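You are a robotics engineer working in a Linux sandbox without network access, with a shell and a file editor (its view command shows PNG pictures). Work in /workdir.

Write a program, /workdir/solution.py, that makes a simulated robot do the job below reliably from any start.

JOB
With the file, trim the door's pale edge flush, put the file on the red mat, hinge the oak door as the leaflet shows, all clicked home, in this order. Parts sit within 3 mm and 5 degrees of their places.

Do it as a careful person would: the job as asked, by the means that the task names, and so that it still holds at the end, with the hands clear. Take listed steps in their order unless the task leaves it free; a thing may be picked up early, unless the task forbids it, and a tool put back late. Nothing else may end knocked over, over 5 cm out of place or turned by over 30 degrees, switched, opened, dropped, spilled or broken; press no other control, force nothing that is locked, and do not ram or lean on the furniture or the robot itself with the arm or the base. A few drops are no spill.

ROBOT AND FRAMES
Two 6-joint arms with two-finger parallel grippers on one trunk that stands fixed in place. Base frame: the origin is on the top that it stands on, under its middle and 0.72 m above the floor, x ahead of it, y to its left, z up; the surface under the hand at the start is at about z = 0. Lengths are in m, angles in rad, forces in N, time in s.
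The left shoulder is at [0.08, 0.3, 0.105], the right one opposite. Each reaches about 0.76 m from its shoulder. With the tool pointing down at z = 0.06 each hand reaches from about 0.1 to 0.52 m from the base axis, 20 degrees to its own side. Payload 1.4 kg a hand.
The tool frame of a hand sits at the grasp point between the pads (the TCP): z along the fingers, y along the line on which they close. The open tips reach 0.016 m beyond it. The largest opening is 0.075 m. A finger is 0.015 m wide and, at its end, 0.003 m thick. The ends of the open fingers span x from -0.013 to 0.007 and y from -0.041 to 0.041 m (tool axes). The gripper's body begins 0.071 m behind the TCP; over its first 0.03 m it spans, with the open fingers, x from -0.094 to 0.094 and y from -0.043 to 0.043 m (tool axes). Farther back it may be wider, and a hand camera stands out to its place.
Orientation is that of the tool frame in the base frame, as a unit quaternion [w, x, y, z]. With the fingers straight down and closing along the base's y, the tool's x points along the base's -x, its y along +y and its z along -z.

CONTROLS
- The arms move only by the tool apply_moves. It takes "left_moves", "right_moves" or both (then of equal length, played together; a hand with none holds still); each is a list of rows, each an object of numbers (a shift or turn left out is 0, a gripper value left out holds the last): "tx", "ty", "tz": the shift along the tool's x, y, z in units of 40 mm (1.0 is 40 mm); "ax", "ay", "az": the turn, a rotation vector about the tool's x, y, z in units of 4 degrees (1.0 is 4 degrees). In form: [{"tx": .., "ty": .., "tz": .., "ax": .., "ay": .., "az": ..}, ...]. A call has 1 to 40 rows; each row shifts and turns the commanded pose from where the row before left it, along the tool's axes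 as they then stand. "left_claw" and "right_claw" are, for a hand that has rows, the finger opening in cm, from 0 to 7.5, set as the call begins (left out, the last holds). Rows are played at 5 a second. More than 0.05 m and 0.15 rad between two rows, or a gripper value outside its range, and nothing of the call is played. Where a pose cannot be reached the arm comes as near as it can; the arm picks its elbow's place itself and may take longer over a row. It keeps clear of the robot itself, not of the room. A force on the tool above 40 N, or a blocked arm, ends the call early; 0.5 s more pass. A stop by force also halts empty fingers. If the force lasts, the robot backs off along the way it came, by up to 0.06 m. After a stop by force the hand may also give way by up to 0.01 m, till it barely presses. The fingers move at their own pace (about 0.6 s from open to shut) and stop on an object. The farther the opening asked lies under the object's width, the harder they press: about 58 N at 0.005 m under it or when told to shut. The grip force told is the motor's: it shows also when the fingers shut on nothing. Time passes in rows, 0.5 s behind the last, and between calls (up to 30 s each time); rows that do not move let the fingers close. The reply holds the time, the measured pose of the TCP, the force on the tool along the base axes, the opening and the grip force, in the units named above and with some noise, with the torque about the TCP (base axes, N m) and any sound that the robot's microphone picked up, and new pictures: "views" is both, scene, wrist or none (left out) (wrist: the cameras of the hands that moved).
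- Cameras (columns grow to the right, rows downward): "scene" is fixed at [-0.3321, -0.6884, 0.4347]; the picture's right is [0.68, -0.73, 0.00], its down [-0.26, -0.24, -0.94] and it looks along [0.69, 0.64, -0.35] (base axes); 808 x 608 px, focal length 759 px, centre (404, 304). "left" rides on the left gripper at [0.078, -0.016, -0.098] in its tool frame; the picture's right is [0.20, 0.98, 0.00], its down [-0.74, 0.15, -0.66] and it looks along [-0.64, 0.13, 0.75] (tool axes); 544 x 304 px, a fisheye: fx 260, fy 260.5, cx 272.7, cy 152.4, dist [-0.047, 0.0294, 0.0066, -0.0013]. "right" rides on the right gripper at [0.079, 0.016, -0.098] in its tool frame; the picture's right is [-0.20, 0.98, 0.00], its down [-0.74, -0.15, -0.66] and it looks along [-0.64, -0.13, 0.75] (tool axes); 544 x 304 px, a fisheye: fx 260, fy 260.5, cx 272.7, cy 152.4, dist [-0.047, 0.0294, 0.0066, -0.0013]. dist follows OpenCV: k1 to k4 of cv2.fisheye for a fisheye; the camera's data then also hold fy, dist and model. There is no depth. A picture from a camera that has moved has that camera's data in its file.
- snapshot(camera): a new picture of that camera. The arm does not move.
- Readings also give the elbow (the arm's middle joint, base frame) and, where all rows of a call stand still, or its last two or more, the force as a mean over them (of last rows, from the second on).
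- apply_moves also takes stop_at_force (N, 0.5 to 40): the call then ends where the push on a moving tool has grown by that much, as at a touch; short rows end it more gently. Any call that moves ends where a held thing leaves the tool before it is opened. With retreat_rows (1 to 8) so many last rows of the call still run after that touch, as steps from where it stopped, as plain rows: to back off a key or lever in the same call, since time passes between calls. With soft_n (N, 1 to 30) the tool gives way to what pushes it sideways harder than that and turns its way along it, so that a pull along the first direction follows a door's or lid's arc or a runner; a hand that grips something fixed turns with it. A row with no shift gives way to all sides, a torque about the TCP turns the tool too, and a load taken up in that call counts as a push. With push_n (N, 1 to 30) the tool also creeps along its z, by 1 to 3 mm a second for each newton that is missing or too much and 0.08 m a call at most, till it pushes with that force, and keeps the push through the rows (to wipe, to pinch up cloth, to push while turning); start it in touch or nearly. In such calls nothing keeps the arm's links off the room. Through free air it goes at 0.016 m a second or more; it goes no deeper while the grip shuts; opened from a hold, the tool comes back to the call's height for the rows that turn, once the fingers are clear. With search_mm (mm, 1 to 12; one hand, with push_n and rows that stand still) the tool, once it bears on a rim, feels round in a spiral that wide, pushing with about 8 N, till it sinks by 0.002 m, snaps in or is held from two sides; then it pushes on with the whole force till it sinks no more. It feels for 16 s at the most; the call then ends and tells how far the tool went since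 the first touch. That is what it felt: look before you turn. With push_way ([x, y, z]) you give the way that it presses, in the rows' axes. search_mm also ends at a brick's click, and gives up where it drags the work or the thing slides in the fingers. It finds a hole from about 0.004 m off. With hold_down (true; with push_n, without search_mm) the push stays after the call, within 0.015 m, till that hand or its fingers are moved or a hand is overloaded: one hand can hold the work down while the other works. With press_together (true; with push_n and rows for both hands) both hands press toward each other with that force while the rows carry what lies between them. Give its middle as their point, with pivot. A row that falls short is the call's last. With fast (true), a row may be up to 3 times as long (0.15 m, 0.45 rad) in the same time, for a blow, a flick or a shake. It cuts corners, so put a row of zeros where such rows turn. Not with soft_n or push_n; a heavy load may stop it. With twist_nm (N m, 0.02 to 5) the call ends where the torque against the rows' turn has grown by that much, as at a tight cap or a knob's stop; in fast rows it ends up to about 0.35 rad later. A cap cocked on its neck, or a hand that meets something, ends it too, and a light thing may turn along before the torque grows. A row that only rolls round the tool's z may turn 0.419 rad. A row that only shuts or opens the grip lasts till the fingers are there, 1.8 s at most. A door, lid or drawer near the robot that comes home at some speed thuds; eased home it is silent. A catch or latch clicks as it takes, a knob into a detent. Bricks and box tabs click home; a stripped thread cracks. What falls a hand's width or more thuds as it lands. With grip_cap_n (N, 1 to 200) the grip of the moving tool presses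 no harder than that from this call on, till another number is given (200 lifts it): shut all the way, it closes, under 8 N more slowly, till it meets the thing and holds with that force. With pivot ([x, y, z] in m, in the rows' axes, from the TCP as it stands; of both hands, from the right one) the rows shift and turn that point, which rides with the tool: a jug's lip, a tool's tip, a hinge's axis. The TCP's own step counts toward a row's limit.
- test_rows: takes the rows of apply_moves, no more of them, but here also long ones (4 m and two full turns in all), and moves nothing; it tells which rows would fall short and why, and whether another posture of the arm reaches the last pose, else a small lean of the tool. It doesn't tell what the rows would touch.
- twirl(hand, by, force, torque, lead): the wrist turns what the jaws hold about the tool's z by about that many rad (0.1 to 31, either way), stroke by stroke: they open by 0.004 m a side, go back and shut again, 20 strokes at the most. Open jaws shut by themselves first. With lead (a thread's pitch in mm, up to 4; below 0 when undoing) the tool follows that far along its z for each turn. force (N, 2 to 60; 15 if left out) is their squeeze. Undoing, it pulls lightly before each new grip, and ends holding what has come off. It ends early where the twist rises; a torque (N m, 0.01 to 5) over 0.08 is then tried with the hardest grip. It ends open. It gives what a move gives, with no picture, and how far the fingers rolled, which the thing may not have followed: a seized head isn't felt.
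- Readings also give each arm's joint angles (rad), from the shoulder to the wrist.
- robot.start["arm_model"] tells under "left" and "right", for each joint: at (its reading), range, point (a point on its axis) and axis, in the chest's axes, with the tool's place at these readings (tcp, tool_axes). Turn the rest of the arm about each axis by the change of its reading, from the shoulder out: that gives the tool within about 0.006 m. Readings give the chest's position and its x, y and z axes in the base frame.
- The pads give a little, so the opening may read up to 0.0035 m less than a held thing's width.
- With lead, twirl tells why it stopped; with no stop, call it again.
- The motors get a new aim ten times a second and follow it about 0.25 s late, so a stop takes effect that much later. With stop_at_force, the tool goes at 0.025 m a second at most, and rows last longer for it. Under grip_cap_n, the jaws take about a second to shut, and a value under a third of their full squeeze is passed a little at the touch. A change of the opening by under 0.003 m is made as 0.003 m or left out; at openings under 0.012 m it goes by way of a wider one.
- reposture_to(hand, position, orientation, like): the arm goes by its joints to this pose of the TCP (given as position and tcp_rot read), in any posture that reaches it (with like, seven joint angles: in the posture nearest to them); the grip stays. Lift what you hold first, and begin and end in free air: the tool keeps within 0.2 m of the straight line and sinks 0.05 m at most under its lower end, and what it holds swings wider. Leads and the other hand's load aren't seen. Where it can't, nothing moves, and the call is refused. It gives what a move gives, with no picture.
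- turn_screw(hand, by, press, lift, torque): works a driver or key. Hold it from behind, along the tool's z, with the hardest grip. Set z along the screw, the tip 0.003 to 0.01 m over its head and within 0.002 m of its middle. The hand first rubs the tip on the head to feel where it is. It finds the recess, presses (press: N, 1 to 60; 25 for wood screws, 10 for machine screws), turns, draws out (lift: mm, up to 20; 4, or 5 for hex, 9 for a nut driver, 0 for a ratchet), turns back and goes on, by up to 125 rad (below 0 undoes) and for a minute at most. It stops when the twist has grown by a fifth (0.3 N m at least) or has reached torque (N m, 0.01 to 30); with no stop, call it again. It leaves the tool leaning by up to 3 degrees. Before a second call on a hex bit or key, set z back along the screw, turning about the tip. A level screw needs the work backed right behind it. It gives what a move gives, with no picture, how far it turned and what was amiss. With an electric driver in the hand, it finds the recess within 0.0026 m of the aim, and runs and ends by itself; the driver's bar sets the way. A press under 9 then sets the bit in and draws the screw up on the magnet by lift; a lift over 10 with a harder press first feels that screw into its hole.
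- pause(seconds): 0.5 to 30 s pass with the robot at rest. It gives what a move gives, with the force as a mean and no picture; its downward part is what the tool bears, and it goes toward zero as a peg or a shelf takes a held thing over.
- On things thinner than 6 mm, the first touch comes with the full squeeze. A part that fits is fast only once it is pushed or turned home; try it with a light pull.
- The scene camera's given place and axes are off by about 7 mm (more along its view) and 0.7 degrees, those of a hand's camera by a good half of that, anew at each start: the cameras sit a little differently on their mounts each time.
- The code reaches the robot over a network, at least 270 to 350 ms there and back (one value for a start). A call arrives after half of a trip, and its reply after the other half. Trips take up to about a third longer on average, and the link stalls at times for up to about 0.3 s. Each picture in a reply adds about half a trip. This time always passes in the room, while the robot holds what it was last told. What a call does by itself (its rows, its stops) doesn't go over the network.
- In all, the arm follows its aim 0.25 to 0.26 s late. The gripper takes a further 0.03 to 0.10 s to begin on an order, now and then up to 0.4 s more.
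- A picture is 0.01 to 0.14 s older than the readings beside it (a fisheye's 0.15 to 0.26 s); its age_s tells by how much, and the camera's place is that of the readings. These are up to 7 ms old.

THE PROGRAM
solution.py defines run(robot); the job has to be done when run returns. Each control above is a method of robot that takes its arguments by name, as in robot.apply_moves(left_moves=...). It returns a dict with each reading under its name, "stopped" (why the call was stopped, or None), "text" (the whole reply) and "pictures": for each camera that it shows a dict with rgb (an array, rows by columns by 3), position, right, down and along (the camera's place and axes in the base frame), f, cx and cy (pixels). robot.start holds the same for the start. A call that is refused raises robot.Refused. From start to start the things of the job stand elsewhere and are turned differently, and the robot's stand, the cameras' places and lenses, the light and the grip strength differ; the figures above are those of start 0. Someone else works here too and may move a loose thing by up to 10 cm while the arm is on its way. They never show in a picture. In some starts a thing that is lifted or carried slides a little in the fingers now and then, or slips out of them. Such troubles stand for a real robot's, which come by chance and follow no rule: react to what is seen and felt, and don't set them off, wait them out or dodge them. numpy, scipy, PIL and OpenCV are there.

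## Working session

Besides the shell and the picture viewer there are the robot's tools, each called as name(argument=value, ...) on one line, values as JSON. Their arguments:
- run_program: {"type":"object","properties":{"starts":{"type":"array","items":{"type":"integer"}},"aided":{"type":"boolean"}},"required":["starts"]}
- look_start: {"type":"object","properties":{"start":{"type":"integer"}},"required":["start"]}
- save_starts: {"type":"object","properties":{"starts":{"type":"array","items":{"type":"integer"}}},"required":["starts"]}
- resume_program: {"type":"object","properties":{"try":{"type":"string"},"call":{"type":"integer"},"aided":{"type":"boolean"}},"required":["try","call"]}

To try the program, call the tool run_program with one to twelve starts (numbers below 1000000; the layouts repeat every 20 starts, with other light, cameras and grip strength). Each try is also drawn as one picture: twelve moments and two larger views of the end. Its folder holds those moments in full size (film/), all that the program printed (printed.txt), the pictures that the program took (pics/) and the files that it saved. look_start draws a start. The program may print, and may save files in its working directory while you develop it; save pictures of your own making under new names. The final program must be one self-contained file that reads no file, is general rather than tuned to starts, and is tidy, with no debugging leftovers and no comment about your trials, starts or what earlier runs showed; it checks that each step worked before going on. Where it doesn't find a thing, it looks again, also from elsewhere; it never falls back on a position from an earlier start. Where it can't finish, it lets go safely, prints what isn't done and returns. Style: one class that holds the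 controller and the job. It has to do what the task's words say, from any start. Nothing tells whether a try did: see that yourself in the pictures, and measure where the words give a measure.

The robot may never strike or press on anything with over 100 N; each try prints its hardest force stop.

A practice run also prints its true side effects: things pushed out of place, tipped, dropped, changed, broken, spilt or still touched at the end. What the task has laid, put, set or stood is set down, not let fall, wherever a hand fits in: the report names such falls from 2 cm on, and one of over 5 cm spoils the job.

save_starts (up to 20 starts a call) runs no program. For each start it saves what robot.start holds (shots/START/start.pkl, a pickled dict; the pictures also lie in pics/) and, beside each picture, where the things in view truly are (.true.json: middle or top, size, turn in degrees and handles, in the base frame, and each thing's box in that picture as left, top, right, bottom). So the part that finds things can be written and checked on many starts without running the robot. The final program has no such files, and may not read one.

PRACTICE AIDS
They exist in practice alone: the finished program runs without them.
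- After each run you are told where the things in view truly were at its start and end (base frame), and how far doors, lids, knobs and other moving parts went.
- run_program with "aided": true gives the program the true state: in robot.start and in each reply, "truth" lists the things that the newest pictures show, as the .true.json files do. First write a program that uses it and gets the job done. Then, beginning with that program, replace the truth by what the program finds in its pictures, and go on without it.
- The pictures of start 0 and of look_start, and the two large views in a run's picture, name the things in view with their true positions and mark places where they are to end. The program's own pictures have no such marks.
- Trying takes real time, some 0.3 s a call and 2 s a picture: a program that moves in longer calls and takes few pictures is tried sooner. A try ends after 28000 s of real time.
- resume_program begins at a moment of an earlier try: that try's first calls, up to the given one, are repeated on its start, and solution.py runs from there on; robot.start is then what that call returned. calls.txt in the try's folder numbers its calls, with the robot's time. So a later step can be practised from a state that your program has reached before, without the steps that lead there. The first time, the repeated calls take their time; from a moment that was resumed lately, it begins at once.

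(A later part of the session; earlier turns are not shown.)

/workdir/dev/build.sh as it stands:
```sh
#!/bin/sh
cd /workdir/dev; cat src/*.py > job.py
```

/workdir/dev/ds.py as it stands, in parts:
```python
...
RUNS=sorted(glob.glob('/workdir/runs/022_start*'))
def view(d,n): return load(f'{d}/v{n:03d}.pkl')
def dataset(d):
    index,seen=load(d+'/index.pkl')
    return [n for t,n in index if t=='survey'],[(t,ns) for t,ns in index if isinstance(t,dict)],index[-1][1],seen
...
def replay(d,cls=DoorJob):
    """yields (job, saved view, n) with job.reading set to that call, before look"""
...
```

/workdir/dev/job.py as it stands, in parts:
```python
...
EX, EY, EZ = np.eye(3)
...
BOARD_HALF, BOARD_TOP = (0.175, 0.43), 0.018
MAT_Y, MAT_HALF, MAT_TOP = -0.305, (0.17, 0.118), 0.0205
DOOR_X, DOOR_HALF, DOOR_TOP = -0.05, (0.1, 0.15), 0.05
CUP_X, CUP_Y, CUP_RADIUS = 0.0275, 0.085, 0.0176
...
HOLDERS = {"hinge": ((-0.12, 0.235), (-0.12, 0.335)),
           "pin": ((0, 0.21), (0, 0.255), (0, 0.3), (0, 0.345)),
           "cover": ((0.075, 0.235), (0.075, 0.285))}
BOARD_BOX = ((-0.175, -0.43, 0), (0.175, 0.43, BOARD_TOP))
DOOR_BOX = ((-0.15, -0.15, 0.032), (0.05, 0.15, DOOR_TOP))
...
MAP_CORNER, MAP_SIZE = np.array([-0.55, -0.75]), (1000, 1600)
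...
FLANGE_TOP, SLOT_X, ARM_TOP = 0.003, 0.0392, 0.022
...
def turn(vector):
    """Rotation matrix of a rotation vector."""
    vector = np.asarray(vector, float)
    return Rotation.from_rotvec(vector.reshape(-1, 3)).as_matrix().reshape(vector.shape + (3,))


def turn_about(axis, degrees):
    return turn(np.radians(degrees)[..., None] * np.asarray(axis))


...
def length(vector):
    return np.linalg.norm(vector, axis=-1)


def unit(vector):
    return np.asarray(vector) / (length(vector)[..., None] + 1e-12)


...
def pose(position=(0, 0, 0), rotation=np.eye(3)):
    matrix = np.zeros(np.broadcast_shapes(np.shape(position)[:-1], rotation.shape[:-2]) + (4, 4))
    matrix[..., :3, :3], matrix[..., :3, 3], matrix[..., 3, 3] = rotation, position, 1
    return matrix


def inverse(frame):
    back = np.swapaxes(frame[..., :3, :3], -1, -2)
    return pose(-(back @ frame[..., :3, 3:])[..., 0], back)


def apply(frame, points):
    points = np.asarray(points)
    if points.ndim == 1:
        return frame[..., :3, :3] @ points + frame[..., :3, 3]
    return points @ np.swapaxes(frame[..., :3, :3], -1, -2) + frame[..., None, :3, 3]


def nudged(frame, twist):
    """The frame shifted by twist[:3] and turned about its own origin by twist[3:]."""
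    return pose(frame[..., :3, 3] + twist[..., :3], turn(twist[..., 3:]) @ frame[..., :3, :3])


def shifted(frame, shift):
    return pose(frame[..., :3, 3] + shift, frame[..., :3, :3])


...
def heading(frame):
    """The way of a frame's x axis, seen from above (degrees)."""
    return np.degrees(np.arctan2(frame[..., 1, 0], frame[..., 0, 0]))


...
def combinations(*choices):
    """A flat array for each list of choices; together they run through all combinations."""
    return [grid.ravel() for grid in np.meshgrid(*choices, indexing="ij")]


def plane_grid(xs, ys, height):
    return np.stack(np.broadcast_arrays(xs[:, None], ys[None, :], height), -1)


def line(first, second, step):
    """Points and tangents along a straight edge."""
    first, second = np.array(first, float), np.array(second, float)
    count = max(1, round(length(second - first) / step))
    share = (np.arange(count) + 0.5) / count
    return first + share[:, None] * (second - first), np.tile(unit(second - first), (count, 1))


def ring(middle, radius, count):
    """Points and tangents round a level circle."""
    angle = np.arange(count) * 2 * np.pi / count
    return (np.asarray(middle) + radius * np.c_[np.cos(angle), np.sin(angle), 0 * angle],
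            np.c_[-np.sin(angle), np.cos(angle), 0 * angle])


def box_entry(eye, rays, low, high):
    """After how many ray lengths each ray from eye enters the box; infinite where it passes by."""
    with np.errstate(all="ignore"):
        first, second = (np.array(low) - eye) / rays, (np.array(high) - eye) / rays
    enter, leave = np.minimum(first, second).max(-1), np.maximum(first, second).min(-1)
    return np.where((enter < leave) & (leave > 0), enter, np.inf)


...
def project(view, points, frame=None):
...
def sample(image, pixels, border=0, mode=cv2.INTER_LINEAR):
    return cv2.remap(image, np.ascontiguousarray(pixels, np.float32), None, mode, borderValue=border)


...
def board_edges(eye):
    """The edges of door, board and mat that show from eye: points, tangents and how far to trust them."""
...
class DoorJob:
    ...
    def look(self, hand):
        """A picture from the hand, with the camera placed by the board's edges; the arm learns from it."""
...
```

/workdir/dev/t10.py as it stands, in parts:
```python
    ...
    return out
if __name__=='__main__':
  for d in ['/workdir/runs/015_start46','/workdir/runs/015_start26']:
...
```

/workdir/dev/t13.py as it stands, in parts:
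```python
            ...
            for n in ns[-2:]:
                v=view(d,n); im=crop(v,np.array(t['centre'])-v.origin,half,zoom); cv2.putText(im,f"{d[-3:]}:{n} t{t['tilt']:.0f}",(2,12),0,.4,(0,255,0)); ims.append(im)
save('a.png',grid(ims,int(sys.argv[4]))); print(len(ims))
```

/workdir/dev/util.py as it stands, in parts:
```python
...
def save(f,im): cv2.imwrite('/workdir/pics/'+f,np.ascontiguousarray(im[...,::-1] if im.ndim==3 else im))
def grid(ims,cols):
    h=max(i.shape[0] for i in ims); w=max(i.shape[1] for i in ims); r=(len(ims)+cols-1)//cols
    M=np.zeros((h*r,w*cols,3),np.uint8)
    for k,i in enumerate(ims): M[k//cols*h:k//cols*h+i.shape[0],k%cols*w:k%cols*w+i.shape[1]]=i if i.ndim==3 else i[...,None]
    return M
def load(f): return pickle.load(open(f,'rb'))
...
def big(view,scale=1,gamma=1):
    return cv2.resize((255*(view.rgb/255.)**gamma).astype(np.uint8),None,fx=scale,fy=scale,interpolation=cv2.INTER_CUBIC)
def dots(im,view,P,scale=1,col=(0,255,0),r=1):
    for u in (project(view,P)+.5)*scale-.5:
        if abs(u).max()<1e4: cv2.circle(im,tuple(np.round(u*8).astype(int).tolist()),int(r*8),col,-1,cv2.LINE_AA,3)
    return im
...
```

```bash
cd /workdir/dev; cat > src/30_shapes.py <<'E'

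# ---------------------------------------------------------------------- the shapes of things


def rectangle(x_from, x_to, half_width):
    return [(x_to, half_width), (x_from, half_width), (x_from, -half_width), (x_to, -half_width)]


def circle(radius, x=0.0, count=20):
    return ring((x, 0, 0), radius, count)[0][:, :2]


def prism(outline, low, high, shade=0):
    """An upright convex solid; its shade is 1 if it is pale, -1 if it is dark and 0 if it mirrors."""
    bottom, top = (np.c_[outline, np.full(len(outline), z)] for z in (low, high))
    normals = np.vstack([unit(np.cross(np.roll(top, -1, 0) - top, EZ)), EZ, -EZ])
    edges = [line(rim[i - 1], rim[i], 0.002) for rim in (bottom, top) for i in range(len(rim))]
    rims = sum(len(points) for points, _ in edges)
    edges += [line(first, second, 0.002) for first, second in zip(bottom, top)]
    points, tangents = (np.vstack(part) for part in zip(*edges))
    return Record(normals=normals, offsets=(normals * np.vstack([top, top[0], bottom[0]])).sum(1),
                  points=points, tangents=tangents, corners=np.vstack([bottom, top]), shade=shade,
                  sharp=(np.arange(len(points)) < rims) | (len(outline) < 12))


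def front_of(solids, points, way):
    """For sight lines through points, along way to the eye: how far ahead the nearest surface is, and its shade."""
    ahead, shade = np.full(len(points), -np.inf), np.zeros(len(points))
    for solid in solids:
        slopes = solid.normals @ way + 1e-12
        steps = (solid.offsets - points @ solid.normals.T) / slopes
        enter, leave = steps[:, slopes < 0].max(1), steps[:, slopes > 0].min(1)
        nearer = (enter < leave) & (leave > ahead)
        ahead[nearer], shade[nearer] = leave[nearer], solid.shade
    return ahead, shade


def edge_table(solids, count):
    """For each way of looking, in steps of 10 degrees, count points on the edges that show.

    A row holds the point, the way across the edge to its paler side, the length that it stands
    for (mm), and whether the paler side is known.
    """
    points, tangents = np.vstack([s.points for s in solids]), np.vstack([s.tangents for s in solids])
    sharp = np.concatenate([solid.sharp for solid in solids])
    table = np.zeros((19, 36, count, 8), np.float32)
    for row, column in np.ndindex(19, 36):
        way = turn_about(EZ, 10.0 * column) @ turn_about(EY, 10.0 * row + 0.1) @ EZ
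        across = np.cross(tangents, way)
        (first, shade), (second, other) = (front_of(solids, points + side * 1e-4 * unit(across), way) for side in (1, -1))
        rim = np.minimum(first, second) < -0.01
        shown = (np.maximum(first, second) < np.where(sharp, 0.0008, 0.002)) & (sharp | rim)
        weights = 2 * length(across) * shown * np.where(rim | (shade != other), 1, np.where(shade < 0, 0.15, 0.6))
        picked = np.searchsorted(np.cumsum(weights), (np.arange(count) + 0.5) / count * weights.sum())
        table[row, column] = np.c_[points, unit(across) * np.where(shade < other, -1, 1)[:, None],
                                   np.full(len(points), weights.sum() / count), shade != other][picked]
    return table


def make_shape(name, solids, count, rests, turns):
    """A kind of part. It rests turned about x by one of rests, and looks the same in so many turns about z."""
    corners = np.vstack([solid.corners for solid in solids])
    return Record(name=name, solids=solids, table=edge_table(solids, count), corners=corners,
                  points=np.vstack([solid.points for solid in solids]),
                  middle=(corners.min(0) + corners.max(0)) / 2, radius=length(np.ptp(corners, axis=0)) / 2,
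                  rests=turn_about(EX, np.array(rests, float)),
                  twins=pose(rotation=turn_about(EZ, np.arange(turns) * 360.0 / turns)))


def make_shapes():
    """Each part's origin lies on the face that it is seated with."""
    flange = [(0.018, 0.017), (-0.002, 0.032), (-0.0185, 0.032), (-0.0185, -0.032), (-0.002, -0.032), (0.018, -0.017)]
    hinge = [prism(circle(0.017), -0.011, 0), prism(flange, 0, FLANGE_TOP),
             prism(rectangle(-0.011, 0.011, 0.011), FLANGE_TOP, FLANGE_TOP + 0.0005, -1),
             prism(rectangle(-0.003, 0.009, 0.006), FLANGE_TOP, 0.012),
             prism(rectangle(0.009, 0.069, 0.0075), 0.008, ARM_TOP),
             prism(rectangle(SLOT_X - 0.0105, SLOT_X + 0.0105, 0.003), ARM_TOP, ARM_TOP + 0.0002),
             prism(circle(0.003, 0.063, 12), ARM_TOP, ARM_TOP + 0.0002)]
    pin = [prism(circle(0.0065), 0, 0.01, 1), prism(circle(0.0024, count=12), -0.012, 0, 1)]
    cover = [prism(rectangle(-0.019, 0.019, 0.0082), 0, 0.008, -1), prism(rectangle(-0.01, 0.01, 0.0025), -0.006, 0, -1)]
    return {"hinge": make_shape("hinge", hinge, 160, (0,), 1),
            "pin": make_shape("pin", pin, 50, (0, 90, 180), 24),
            "cover": make_shape("cover", cover, 64, (0, 41, 90, 180), 2)}


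def map_cells(points):
    return (points[..., 1::-1] - MAP_CORNER[::-1]) * 1000


def height_under(heights, points):
    cells = np.clip(np.rint(map_cells(points)).astype(np.int32), 0, (MAP_SIZE[1] - 1, MAP_SIZE[0] - 1))
    return heights[cells[..., 1], cells[..., 0]]


def draw_level(heights, outline, height, middle=(0, 0)):
    cells = np.rint(map_cells(np.add(outline, middle)) * 16).astype(np.int32)
    cv2.fillConvexPoly(heights, cv2.convexHull(cells), height, shift=4)


def make_floor():
    """The heights of table, board and door. Holes are drawn wide, so that their parts fit in with ease."""
    floor = np.zeros(MAP_SIZE, np.float32)
    draw_level(floor, rectangle(-BOARD_HALF[0], *BOARD_HALF), BOARD_TOP)
    draw_level(floor, rectangle(-MAT_HALF[0], *MAT_HALF), MAT_TOP, (0, MAT_Y))
    for x, y in zip(*combinations((-0.1, 0.1), (-0.15, 0.15))):
        draw_level(floor, rectangle(-0.016, 0.016, 0.016), 0.041, (DOOR_X + x, y))
    draw_level(floor, rectangle(-DOOR_HALF[0], *DOOR_HALF), DOOR_TOP, (DOOR_X, 0))
    for y in (CUP_Y, -CUP_Y):
        draw_level(floor, circle(CUP_RADIUS + 0.002), 0.038, (CUP_X, y))
    for middle in HOLDERS["hinge"]:
        draw_level(floor, circle(CUP_RADIUS + 0.002), 0.006, middle)
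        draw_level(floor, rectangle(0.053, 0.063, 0.005), 0.026, middle)
    for middle in HOLDERS["pin"]:
        draw_level(floor, circle(0.004), 0.005, middle)
    for middle in HOLDERS["cover"]:
        draw_level(floor, rectangle(-0.012, 0.012, 0.004), 0.011, middle)
    return floor


def gap_under(heights, points):
    return (points[..., 2] - height_under(heights, points)).min(-1)


def dropped(shape, frames, floor):
    """The part's poses, raised or lowered until it touches the floor."""
    return shifted(frames, -gap_under(floor, apply(frames, shape.corners))[..., None] * EZ)


# ---------------------------------------------------------------------- fitting shapes to pictures


def make_window(view, spot, radius):
    """What a view shows round spot, as a plain camera would see it: edge maps at three blurs.

    A map holds the way to the paler side, as long as the edge is sure, and how far the sight reaches.
    """
    eye, focal = view.frame[:3, 3], 300.0
    along = unit(spot - eye)
    right = unit(np.cross(view.frame[:3, 1], along))
    frame = pose(eye, np.c_[right, np.cross(along, right), along])
    half = int(min(focal * radius / length(spot - eye), 160)) + 6
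    steps = np.arange(-half, half + 1) / focal
    rays = plane_grid(steps, steps, 1.0).transpose(1, 0, 2) @ frame[:3, :3].T
    pixels = project(view, eye + rays)
    colours = np.log(sample(view.rgb, pixels, mode=cv2.INTER_CUBIC).astype(np.float32) + 12)
    reach = np.minimum(box_entry(eye, rays, *BOARD_BOX), box_entry(eye, rays, *DOOR_BOX)).clip(0, 2) + 0.001
    free = 1 - cv2.dilate(sample(view.gripper, pixels, 1, cv2.INTER_NEAREST), np.ones((5, 5), np.uint8))
    maps = []
    for blur in (3.0, 1.7, 0.9):
        smooth = cv2.GaussianBlur(colours, (0, 0), blur)
        slope = (cv2.Scharr(smooth, -1, 1, 0) + 1j * cv2.Scharr(smooth, -1, 0, 1)) * (blur + 1) / 16
        way = np.sqrt((slope ** 2).mean(-1))
        way *= np.where((way * slope[..., 2].conj()).real < 0, -1, 1) * free
        way /= cv2.dilate(np.abs(way), np.ones((int(3 * blur) | 3,) * 2, np.uint8)) + 0.05
        maps.append(np.dstack([way.real, way.imag, reach * free]).astype(np.float32))
    return Record(back=inverse(frame), focal=focal, half=half, maps=maps, colours=colours, free=free[half, half])


def edge_match(shape, window, frames, level):
    """For each pose of the part: the length of its edges that the window confirms, and of those in sight (mm)."""
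    local = (window.back @ frames).astype(np.float32)
    way = unit(-(apply(local, shape.middle)[:, None] @ local[:, :3, :3])[:, 0])
    rows = shape.table[np.rint(np.degrees(np.arccos(way[:, 2].clip(-1, 1))) / 10).astype(int),
                       np.rint(np.degrees(np.arctan2(way[:, 1], way[:, 0])) / 10).astype(int) % 36]
    rows = rows[:, ::1 if level else 2]
    points, across = apply(local, rows[..., :3]), rows[..., 3:6] @ local[:, :2, :3].transpose(0, 2, 1)
    found = sample(window.maps[level], points[..., :2] * (window.focal / points[..., 2:]) + window.half)
    along = found[..., 0] * across[..., 0] + found[..., 1] * across[..., 1]
    along = np.where(rows[..., 7] > 0, np.maximum(along, 0), np.abs(along))
    weights = rows[..., 6] * (points[..., 2] < found[..., 2]) * (1 if level else 2)
    return (weights * along ** 3 / (found[..., 0] ** 2 + found[..., 1] ** 2 + 1e-6)).sum(1), weights.sum(1)


def fit_score(shape, windows, frames, level):
    return sum(np.dot((1, -0.3), edge_match(shape, window, frames, level)) for window in windows)


def rest_cost(shape, frames, floor):
    """Counts against poses that sink into the floor, float over it or lean."""
    gap = gap_under(floor, apply(frames, shape.corners)) * 1000
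    upright = (apply(shape.twins[:, None], shape.rests[:, 2])[:, 0].reshape(-1, 3) @ frames[:, 2, :3].T).max(0)
    lean = np.degrees(np.arccos(upright.clip(-1, 1)))
    return shape.radius * 60 * (np.clip(-gap - 1, 0, 8) + np.clip(gap - 0.5, 0, 6) + np.minimum(lean / 3, 4))


def fit_shape(shape, windows, frames, cost, random, freedom=np.ones(6), stages=((0, 40), (1, 14), (2, 5), (2, 2))):
    """Climbs from the best of these poses to the one that suits the windows; returns it and its score."""
    for stage, (level, keep) in enumerate(stages):
        scores = fit_score(shape, windows, frames, level) - cost(frames)
        best = np.argsort(-scores)[:keep]
        frames, scores, brood = frames[best], scores[best], 160 // len(best) + 4
        for _ in range(8):
            sizes = 0.003 * 0.55 ** stage * random.uniform(0.3, 1, (len(frames), brood, 1)) ** 2
            twists = random.normal(size=(len(frames), brood, 6)) * sizes * np.repeat([1, 1.2 / shape.radius], 3)
            twists[:, ::2] *= (1, 1, 0, 0, 0, 1)
            middles = frames @ pose(shape.middle)
            tried = (nudged(middles[:, None], twists * freedom) @ pose(-shape.middle)).reshape(-1, 4, 4)
            results = (fit_score(shape, windows, tried, level) - cost(tried)).reshape(-1, brood)
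            better = results.max(1) > scores
            frames[better] = tried[np.arange(len(frames)) * brood + results.argmax(1)][better]
            scores = np.maximum(scores, results.max(1))
    return frames[scores.argmax()], scores.max()


def rest_guesses(shape, spot, spread, count, floor, random):
    """Poses in which the part might lie within spread of spot."""
    leans = random.normal(size=(count, 3)) * (0.25, 0.25, 0) * (random.random((count, 1)) < 0.5)
    rotations = turn_about(EZ, random.uniform(0, 360, count)) @ turn(leans) @ random.choice(shape.rests, count)
    middles = spot + random.uniform(-spread, spread, (count, 3))
    return dropped(shape, pose(middles - rotations @ shape.middle, rotations), floor)

E
./build.sh
cat > fitv.py <<'E'
from ds import *
import time
SH=make_shapes(); FLOOR=make_floor(); RND=np.random.default_rng(0)
def kind(t): return t['name'].split()[-1]
def draw_fit(v,shape,F,half,zoom,P=None,edges=True):
    P=apply(F,shape.middle) if P is None else P
    w=make_window(v,P,1); w=make_window(v,P,(half-6+.5)*length(P-v.frame[:3,3])/300)
    im=cv2.resize((255*np.clip((np.exp(w.colours)-12)/255,0,1)**.8).astype(np.uint8),None,fx=zoom,fy=zoom,interpolation=cv2.INTER_CUBIC)
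    L=w.back@F; way=unit(-apply(L,shape.middle)@L[:3,:3]); rows=shape.table[round(np.degrees(np.arccos(way[2]))/10),round(np.degrees(np.arctan2(way[1],way[0]))/10)%36]
    p=apply(L,rows[:,:3]); uv=(p[:,:2]/p[:,2:]*300+w.half+.5)*zoom-.5
    if edges:
      for u,r in zip(uv,rows): cv2.circle(im,tuple(np.round(u*8).astype(int).tolist()),7,(0,255,0) if r[7] else (255,0,255),-1,cv2.LINE_AA,3)
    return im[::-1,::-1].copy()
def tilt(F): return np.degrees(np.arccos(np.clip(F[2,2],-1,1)))
if __name__=='__main__':
    import sys
    k=sys.argv[1]; half,zoom,cols=map(int,sys.argv[2:5]); shape=SH[k]; ims=[]
    for d in RUNS:
        sv,close,rv,seen=dataset(d)
        for t,ns in close:
            if kind(t)!=k or not ns: continue
            V=[view(d,n) for n in ns]; P=np.array(t['centre'])-V[0].origin; t0=time.time()
            spot=P+RND.normal(size=3)*.002
            W=[make_window(v,spot,shape.radius+.012) for v in V]
            F,sc=fit_shape(shape,W,rest_guesses(shape,spot,.006,3000,FLOOR,RND),lambda f:rest_cost(shape,f,FLOOR),RND)
            m=np.array([edge_match(shape,w,F[None],2) for w in W])[...,0]
            print(d[-3:],ns,((apply(F,shape.middle)-P)*1e3).round(1),'tilt %.0f/%.0f'%(tilt(F),t['tilt']),'yaw %.0f/%.0f'%(heading(F),t['yaw']),'sc %.0f'%sc,(m[:,0]/(m[:,1]+1e-6)).round(2),'%.1fs'%(time.time()-t0))
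            for v,n in list(zip(V,ns))[-2:]:
                im=draw_fit(v,shape,F,half,zoom); cv2.putText(im,f"{d[-3:]}:{n}",(2,12),0,.4,(0,255,0)); ims.append(im)
    save('a.png',grid(ims,cols))
E
time python fitv.py hinge 80 2 5
```

```text
105 [12, 13, 14] [-5.3 -2.3  4.3] tilt 21/19 yaw -44/-135 sc 356 [0.44 0.51 0.59] 0.4s
105 [21, 22, 23] [-0.1  1.4  0.1] tilt 0/0 yaw 4/-90 sc 405 [0.62 0.49 0.52] 0.3s
107 [14, 15, 16] [-4.9 -0.8  0.8] tilt 3/1 yaw 14/-76 sc 372 [0.51 0.53 0.48] 0.3s
110 [11, 12, 13] [1.2 1.3 0.3] tilt 18/23 yaw -69/-159 sc 285 [0.47 0.49 0.48] 0.3s
112 [14, 15, 16] [-0.7 -0.7  2. ] tilt 12/18 yaw -140/130 sc 215 [0.47 0.43 0.43] 0.5s
114 [26, 27, 28] [-0.4 -0.6  0.5] tilt 1/0 yaw 0/-90 sc 488 [0.62 0.49 0.59] 0.6s
117 [22, 23, 24] [-0.3 -0.2  0.3] tilt 2/0 yaw 1/-90 sc 510 [0.62 0.55 0.6 ] 0.7s
real	0m6.729s
user	0m5.605s
sys	0m0.199s
```

View /workdir/pics/a.png

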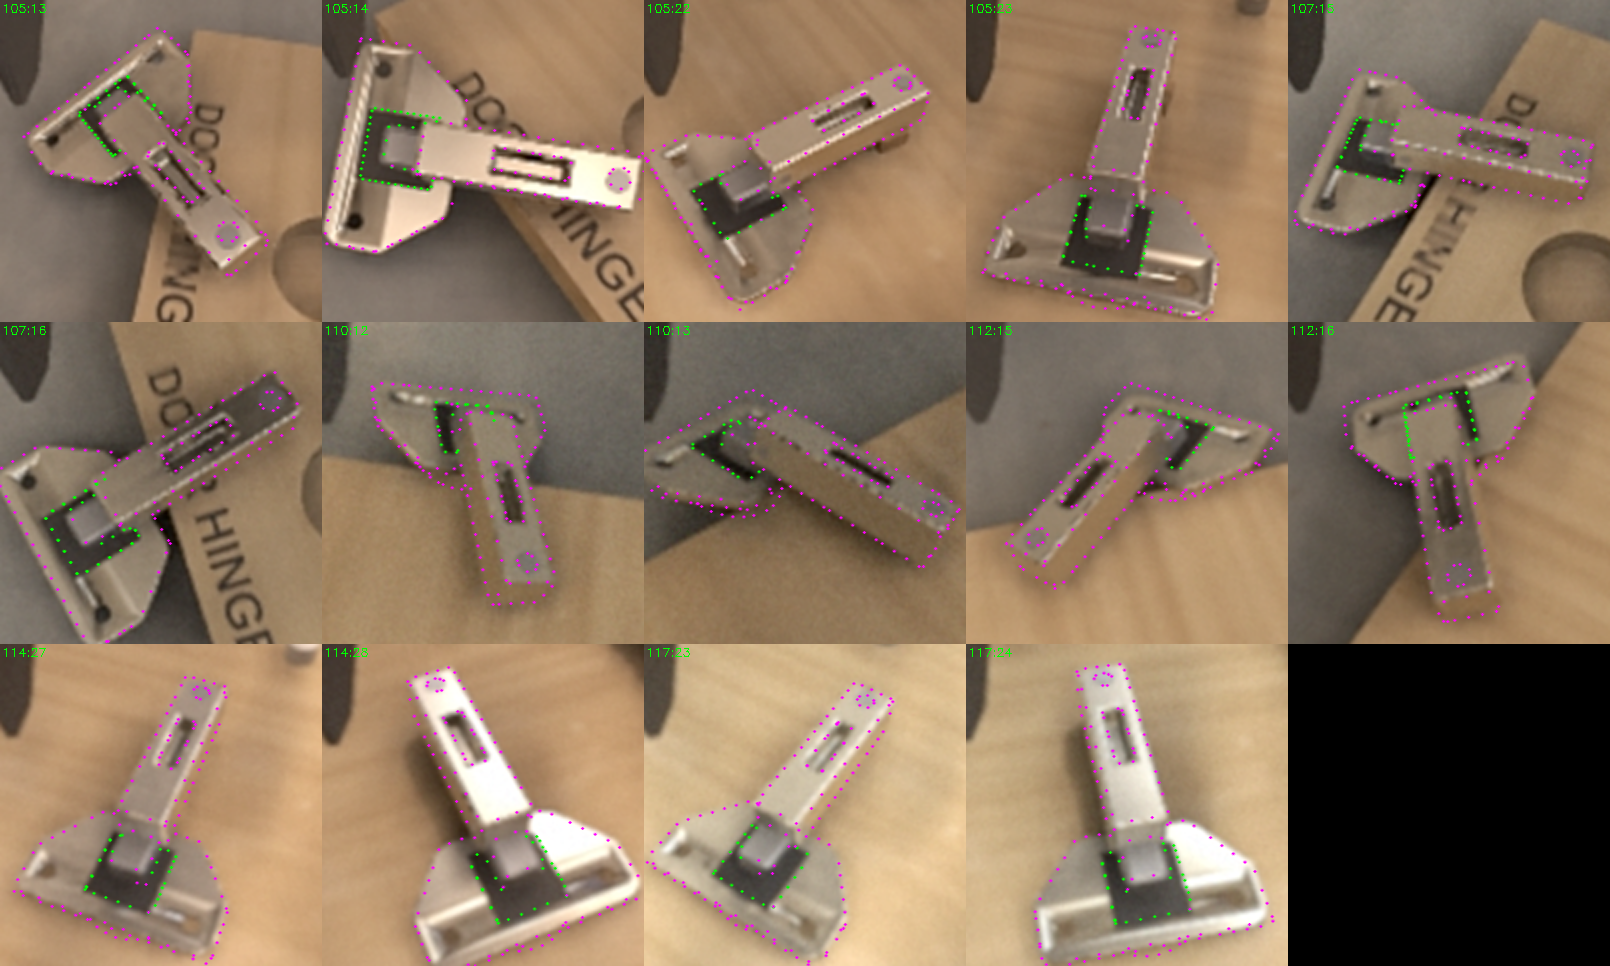

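```bash
cd /workdir/dev; python fitv.py pin 26 3 10; cp ../pics/a.png ../pics/b.png;  python fitv.py cover 42 3 6
```

```text
100 [14, 15, 16] [ 0.4  1.4 -1.5] tilt 179/180 yaw 76/-4 sc 55 [0.55 0.51 0.51] 0.2s
100 [17, 18, 19] [-0.7  0.8  1.3] tilt 93/91 yaw -1/176 sc 70 [0.67 0.57 0.56] 0.2s
100 [20, 21, 22] [-0.2 -0.6 -1.3] tilt 1/0 yaw 86/-90 sc 55 [0.72 0.75 0.74] 0.1s
105 [15, 16, 17] [ 4.1 -2.3  5.2] tilt 177/91 yaw 101/-98 sc 13 [0.23 0.4  0.46] 0.1s
105 [18, 19, 20] [ 5.7  1.6 -0. ] tilt 31/0 yaw -66/70 sc -17 [0.21 0.22 0.21] 0.1s
110 [14, 15, 16] [ 0.3  0.2 -0.2] tilt 1/0 yaw 136/33 sc 75 [0.61 0.65 0.64] 0.1s
110 [19] [ 0.7 -0.6  0.9] tilt 92/91 yaw -95/83 sc 33 [0.69] 0.1s
110 [20, 21, 22] [ 0.2 -0.4 -0.6] tilt 0/0 yaw 43/138 sc 78 [0.73 0.76 0.74] 0.1s
112 [17, 18] [ 1.2 -1.4  0.6] tilt 1/0 yaw -180/24 sc 42 [0.8  0.59] 0.3s
112 [19, 20, 21] [-0.2 -0.2 -0.2] tilt 1/0 yaw -81/-96 sc 65 [0.67 0.65 0.69] 0.2s
112 [22, 23, 24] [ 0.  -0.5 -1.1] tilt 0/0 yaw 127/-90 sc 56 [0.7  0.74 0.73] 0.3s
113 [14, 15, 16] [-0.4 -0.  -1. ] tilt 3/4 yaw -121/166 sc 73 [0.77 0.63 0.71] 0.3s
113 [17, 18, 19] [-1.3 -1.4  4.6] tilt 91/91 yaw -9/-8 sc 71 [0.72 0.55 0.58] 0.2s
113 [20, 21, 22] [-0.9 -0.1  1. ] tilt 5/0 yaw -92/6 sc 38 [0.58 0.68 0.26] 0.1s
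114 [14, 15, 16] [ 0.3 -0.6  0.3] tilt 178/180 yaw -90/82 sc 59 [0.49 0.57 0.58] 0.1s
114 [20, 21, 22] [2.7 0.8 0.9] tilt 90/91 yaw -168/-171 sc 52 [0.57 0.46 0.57] 0.1s
114 [23, 24, 25] [ 0.2  1.8 -3.1] tilt 3/0 yaw -121/45 sc 62 [0.69 0.66 0.66] 0.1s
116 [14, 15, 16] [-0.3  0.1 -0.9] tilt 1/0 yaw -75/-59 sc 61 [0.58 0.61 0.68] 0.2s
116 [20, 21, 22] [ 0.5 -0.1 -0. ] tilt 1/4 yaw -85/-35 sc 70 [0.55 0.74 0.7 ] 0.2s
117 [13, 14, 15] [-0.2 -0.9  1.1] tilt 93/91 yaw 106/106 sc 66 [0.64 0.56 0.55] 0.2s
119 [12, 13, 14] [-4.4  1.  -1.9] tilt 6/0 yaw -32/-46 sc 49 [0.56 0.52 0.64] 0.3s
119 [18, 19, 20] [-2.8 -1.2  0.1] tilt 9/0 yaw 21/21 sc 40 [0.02 0.71 0.83] 0.2s
119 [21, 22, 23] [-8.   1.8  1.4] tilt 85/91 yaw 6/-169 sc 28 [0.5  0.38 0.41] 0.2s
107 [17, 18, 19] [ 0.  -0.4 -0.1] tilt 2/0 yaw -180/-90 sc 118 [0.66 0.58 0.7 ] 0.1s
110 [17, 18] [-0.5  0.  -0.3] tilt 39/31 yaw 178/-89 sc 58 [0.53 0.65] 0.1s
113 [23, 24, 25] [ 0.6 -0.2 -0.7] tilt 6/0 yaw 180/-90 sc 114 [0.63 0.67 0.79] 0.2s
114 [17, 18, 19] [1.6 0.7 1.4] tilt 173/90 yaw 84/6 sc 57 [0.41 0.62 0.36] 0.2s
116 [17, 18, 19] [ 0.7  0.2 -0.4] tilt 83/90 yaw -177/-91 sc 96 [0.36 0.7  0.65] 0.3s
116 [23, 24, 25] [ 0.3  0.9 -3.1] tilt 93/90 yaw -88/-158 sc 114 [0.57 0.68 0.66] 0.2s
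117 [16, 17, 18] [ 1.1 -0.4 -2. ] tilt 43/41 yaw 92/0 sc 59 [0.56 0.53 0.57] 0.2s
117 [19, 20, 21] [-2.1 -0.8  1.3] tilt 40/41 yaw 13/106 sc 67 [0.42 0.64 0.51] 0.1s
119 [15, 16, 17] [-2.2 -6.4  0.6] tilt 40/41 yaw -108/159 sc 67 [0.56 0.5  0.48] 0.1s
119 [24, 25, 26] [-0.6 -0.2  7. ] tilt 174/0 yaw -180/-90 sc 113 [0.57 0.57 0.74] 0.2s
```

View /workdir/pics/a.png

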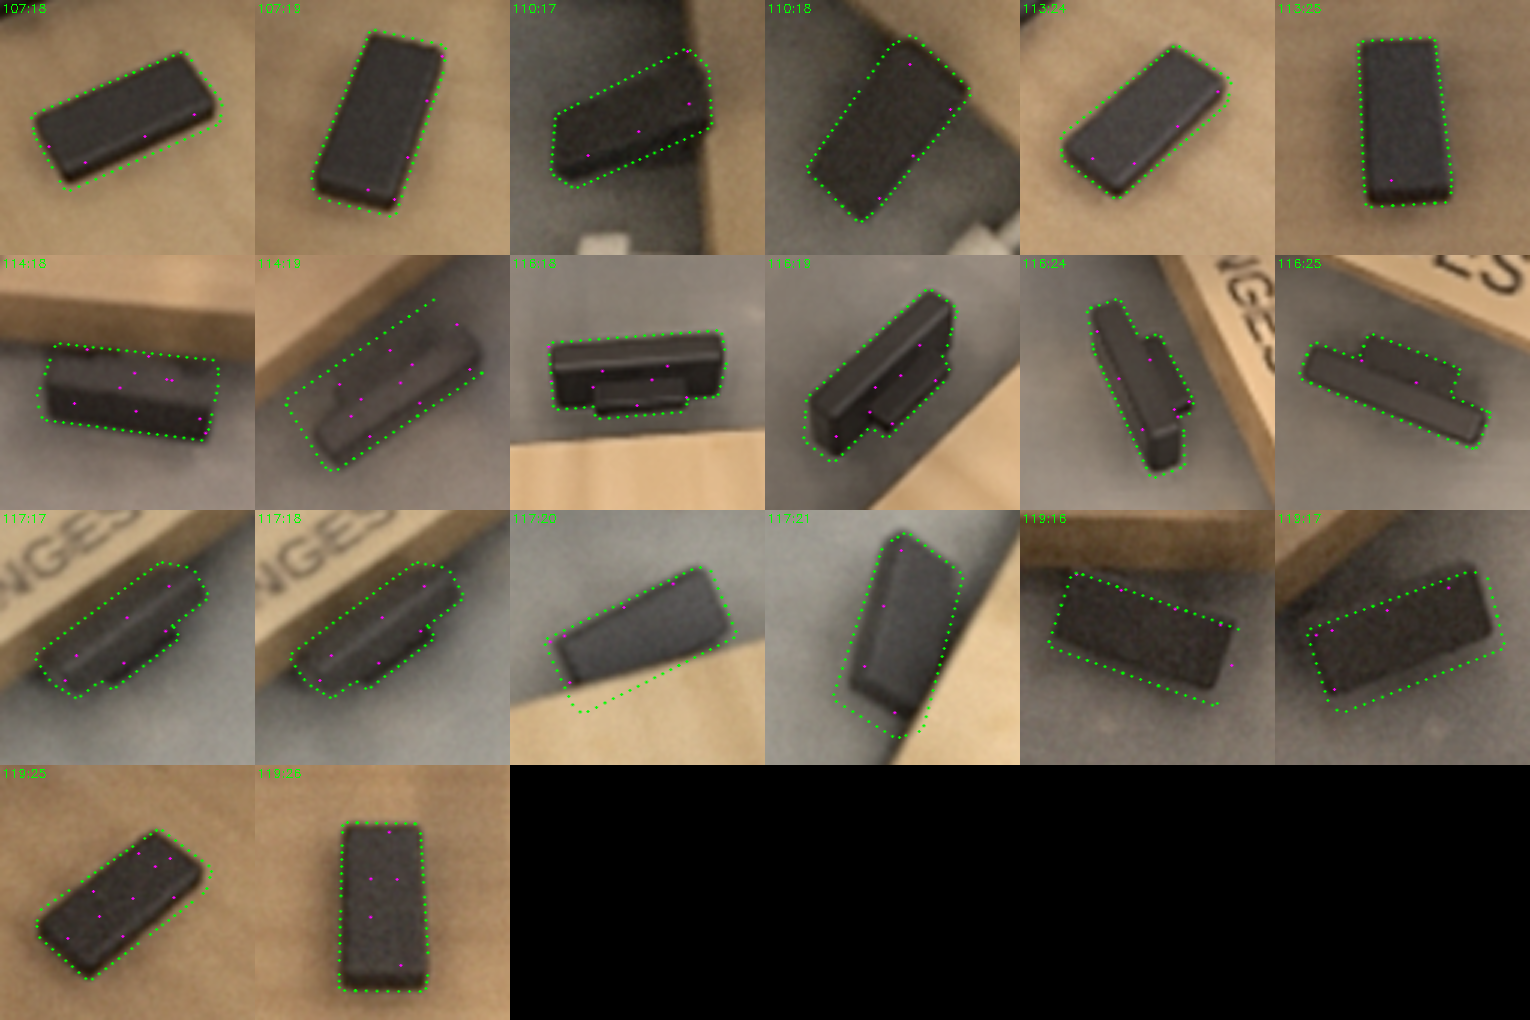

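```bash
cd /workdir/dev; cat > rep.py <<'E'
"""replays the looks with the present code and stores the views in memory file"""
from ds import *
import sys
out={}
for d in RUNS:
    A=[]; 
    for j,v in replay(d):
        w=j.look(v.hand); w.origin=v.origin; w.truth=v.truth; w.opening=v.opening; del w.smooth; out[d,v.n]=w
        A.append(f"{w.agree*100:.0f}({length(w.twist[:3])*1e3:.0f})")
    print(d[-3:],' '.join(A[6:]))
pickle.dump(out,open('/workdir/dev/views.pkl','wb'))
E
cat >> ds.py <<'E'
_V={}
def view(d,n,old=view):
    if not _V: _V.update(load('/workdir/dev/views.pkl'))
    return _V[d,n]
E
time python rep.py; python fitv.py pin 26 3 10
```

```text
100 96(1) 93(2) 90(1) 73(3) 87(3) 98(1) 91(2) 56(1) 94(2) 62(0) 67(0) 97(1) 88(1) 86(2) 99(1) 82(1) 94(2) 79(1) 68(7)
105 96(1) 89(1) 71(2) 95(1) 92(1) 39(4) 69(1) 51(0) 61(2) 80(2) 87(2) 60(2) 87(0) 68(0) 88(2) 96(2) 89(1) 47(4) 49(2) 50(1) 50(5)
107 97(2) 91(1) 79(1) 50(1) 73(1) 94(2) 96(1) 59(1) 58(1) 75(2) 88(1) 90(1) 100(1) 28(4) 55(1) 58(4)
110 89(1) 82(1) 88(0) 91(1) 80(1) 94(1) 80(0) 83(0) 72(1) 72(0) 94(1) 82(1) 95(0) 86(1) 90(1) 86(0) 87(2) 91(1) 77(2) 71(4)
112 93(3) 86(2) 78(1) 76(4) 83(0) 68(1) 86(1) 67(2) 72(1) 64(1) 89(2) 95(1) 80(1) 81(1) 70(1) 83(1) 94(1) 80(1) 95(2) 59(3) 60(3) 59(5)
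113 93(2) 90(4) 82(4) 81(2) 87(1) 62(1) 44(3) 77(2) 84(1) 86(1) 83(2) 93(1) 68(1) 75(1) 94(2) 88(0) 80(1) 65(1) 83(1) 89(2) 93(1) 77(2) 72(4)
114 96(1) 91(2) 87(1) 78(3) 47(1) 74(1) 83(1) 73(1) 87(1) 94(1) 85(1) 70(1) 95(1) 51(3) 77(1) 87(2) 38(2) 92(1) 82(1) 92(1) 92(1) 87(1) 99(3) 97(3) 83(5) 86(4)
116 98(1) 90(0) 88(1) 69(2) 87(2) 98(1) 94(1) 51(3) 97(1) 57(2) 81(1) 98(2) 94(1) 84(1) 98(1) 95(1) 63(1) 90(1) 67(1) 95(2) 98(1) 81(2) 77(4)
117 38(35) 57(36) 63(14) 77(26) 45(11) 30(2) 30(6) 33(12) 31(9) 32(1) 37(1) 31(0) 36(3) 57(1) 46(1) 21(0) 23(0) 33(3) 94(0) 96(1) 88(1) 84(4)
119 94(1) 92(4) 24(2) 69(7) 83(1) 46(2) 74(1) 79(1) 88(4) 84(2) 94(1) 58(2) 90(2) 65(2) 46(1) 84(1) 69(0) 76(2) 95(2) 98(1) 98(1) 92(1) 79(1) 81(4)
100 [14, 15, 16] [0.7 0.4 1. ] tilt 178/180 yaw -118/-4 sc 48 [0.52 0.58 0.42] 0.1s
100 [17, 18, 19] [-0.6  0.1  1.5] tilt 91/91 yaw -2/176 sc 70 [0.64 0.58 0.57] 0.1s
100 [20, 21, 22] [-0.3 -0.3 -1.3] tilt 2/0 yaw -161/-90 sc 55 [0.67 0.74 0.75] 0.1s
105 [15, 16, 17] [ 3.8 -3.8  5.6] tilt 162/91 yaw 124/-98 sc 15 [0.28 0.44 0.44] 0.1s
105 [18, 19, 20] [-0.3  4.8  0.6] tilt 31/0 yaw -57/70 sc -22 [0.2  0.14 0.22] 0.1s
110 [14, 15, 16] [ 0.  -0.2 -1. ] tilt 1/0 yaw 120/33 sc 77 [0.64 0.64 0.64] 0.1s
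110 [19] [ 0.1 -0.7  2. ] tilt 91/91 yaw -94/83 sc 33 [0.68] 0.1s
110 [20, 21, 22] [ 0.1 -0.4 -0.6] tilt 0/0 yaw -136/138 sc 79 [0.72 0.77 0.74] 0.1s
112 [17, 18] [ 0.3 -0.8 -0.5] tilt 1/0 yaw -121/24 sc 56 [0.84 0.82] 0.1s
112 [19, 20, 21] [-0.4  0.1  0. ] tilt 2/0 yaw -84/-96 sc 52 [0.69 0.66 0.46] 0.1s
112 [22, 23, 24] [ 0.  -0.5 -1.1] tilt 0/0 yaw 79/-90 sc 57 [0.69 0.74 0.75] 0.1s
113 [14, 15, 16] [-0.  -0.4 -1.2] tilt 1/4 yaw -4/166 sc 50 [0.45 0.58 0.69] 0.1s
113 [17, 18, 19] [-2.6  0.9 -0.8] tilt 90/91 yaw -8/-8 sc 42 [0.17 0.63 0.63] 0.1s
113 [20, 21, 22] [-1.4  0.8 -0. ] tilt 4/0 yaw 88/6 sc 30 [0.5  0.62 0.25] 0.1s
114 [14, 15, 16] [ 0.3 -0.7 -0.1] tilt 178/180 yaw 46/82 sc 56 [0.49 0.57 0.55] 0.1s
114 [20, 21, 22] [2.4 0.7 0.7] tilt 95/91 yaw -174/-171 sc 37 [0.57 0.24 0.58] 0.1s
114 [23, 24, 25] [-0.9  0.4 -0.6] tilt 3/0 yaw -26/45 sc 71 [0.7  0.65 0.73] 0.1s
116 [14, 15, 16] [-6.1 -1.2  0. ] tilt 0/0 yaw 24/-59 sc 40 [0.75 0.08 0.77] 0.1s
116 [20, 21, 22] [ 0.6  0.2 -0.8] tilt 3/4 yaw -125/-35 sc 72 [0.68 0.73 0.74] 0.1s
117 [13, 14, 15] [ 2.1 15.  -2.4] tilt 71/91 yaw -113/106 sc -1 [0.39 0.26 0.28] 0.1s
119 [12, 13, 14] [-6.6 -0.2 -0.7] tilt 0/0 yaw -102/-46 sc 52 [0.66 0.64 0.44] 0.1s
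119 [18, 19, 20] [ 0.  -0.1 -0. ] tilt 8/0 yaw -30/21 sc 47 [0.75 0.65 0.4 ] 0.1s
119 [21, 22, 23] [-5.1 -0.2  1.2] tilt 91/91 yaw 10/-169 sc 56 [0.44 0.56 0.57] 0.1s
real	0m8.616s
user	0m12.048s
sys	0m0.889s
```

```bash
cd /workdir/dev; cat > ov.py <<'E'
from ds import *
import sys
ims=[]
for a in sys.argv[1:]:
    r,ns=a.split(':'); d=glob.glob(f'/workdir/runs/022_start{r}')[0]
    for n in ns.split(','):
        v=view(d,int(n)); im=big(v,1.5,.8); P=board_edges(v.frame[:3,3])[0]; ok=sample(v.blocked,project(v,P)[None],1,cv2.INTER_NEAREST)[0]==0
        dots(im,v,P[ok],1.5,r=1)
        T=np.array([t['centre'] for t in v.truth if t['name'] in('expanding pin',) and t['tilt']<5]).reshape(-1,3)-v.origin+(0,0,.011)
        dots(im,v,T,1.5,(255,0,0),2)
        im=im[::-1,::-1].copy(); cv2.putText(im,f'{r}:{n} {v.agree:.2f} {(v.twist*[1e3,1e3,1e3,57,57,57]).round(1)}',(4,14),0,.45,(0,255,0)); ims.append(im)
save('a.png',grid(ims,2))
E
python ov.py 119:9,10,12,14 116:14,15
```

```text
(no output)
```

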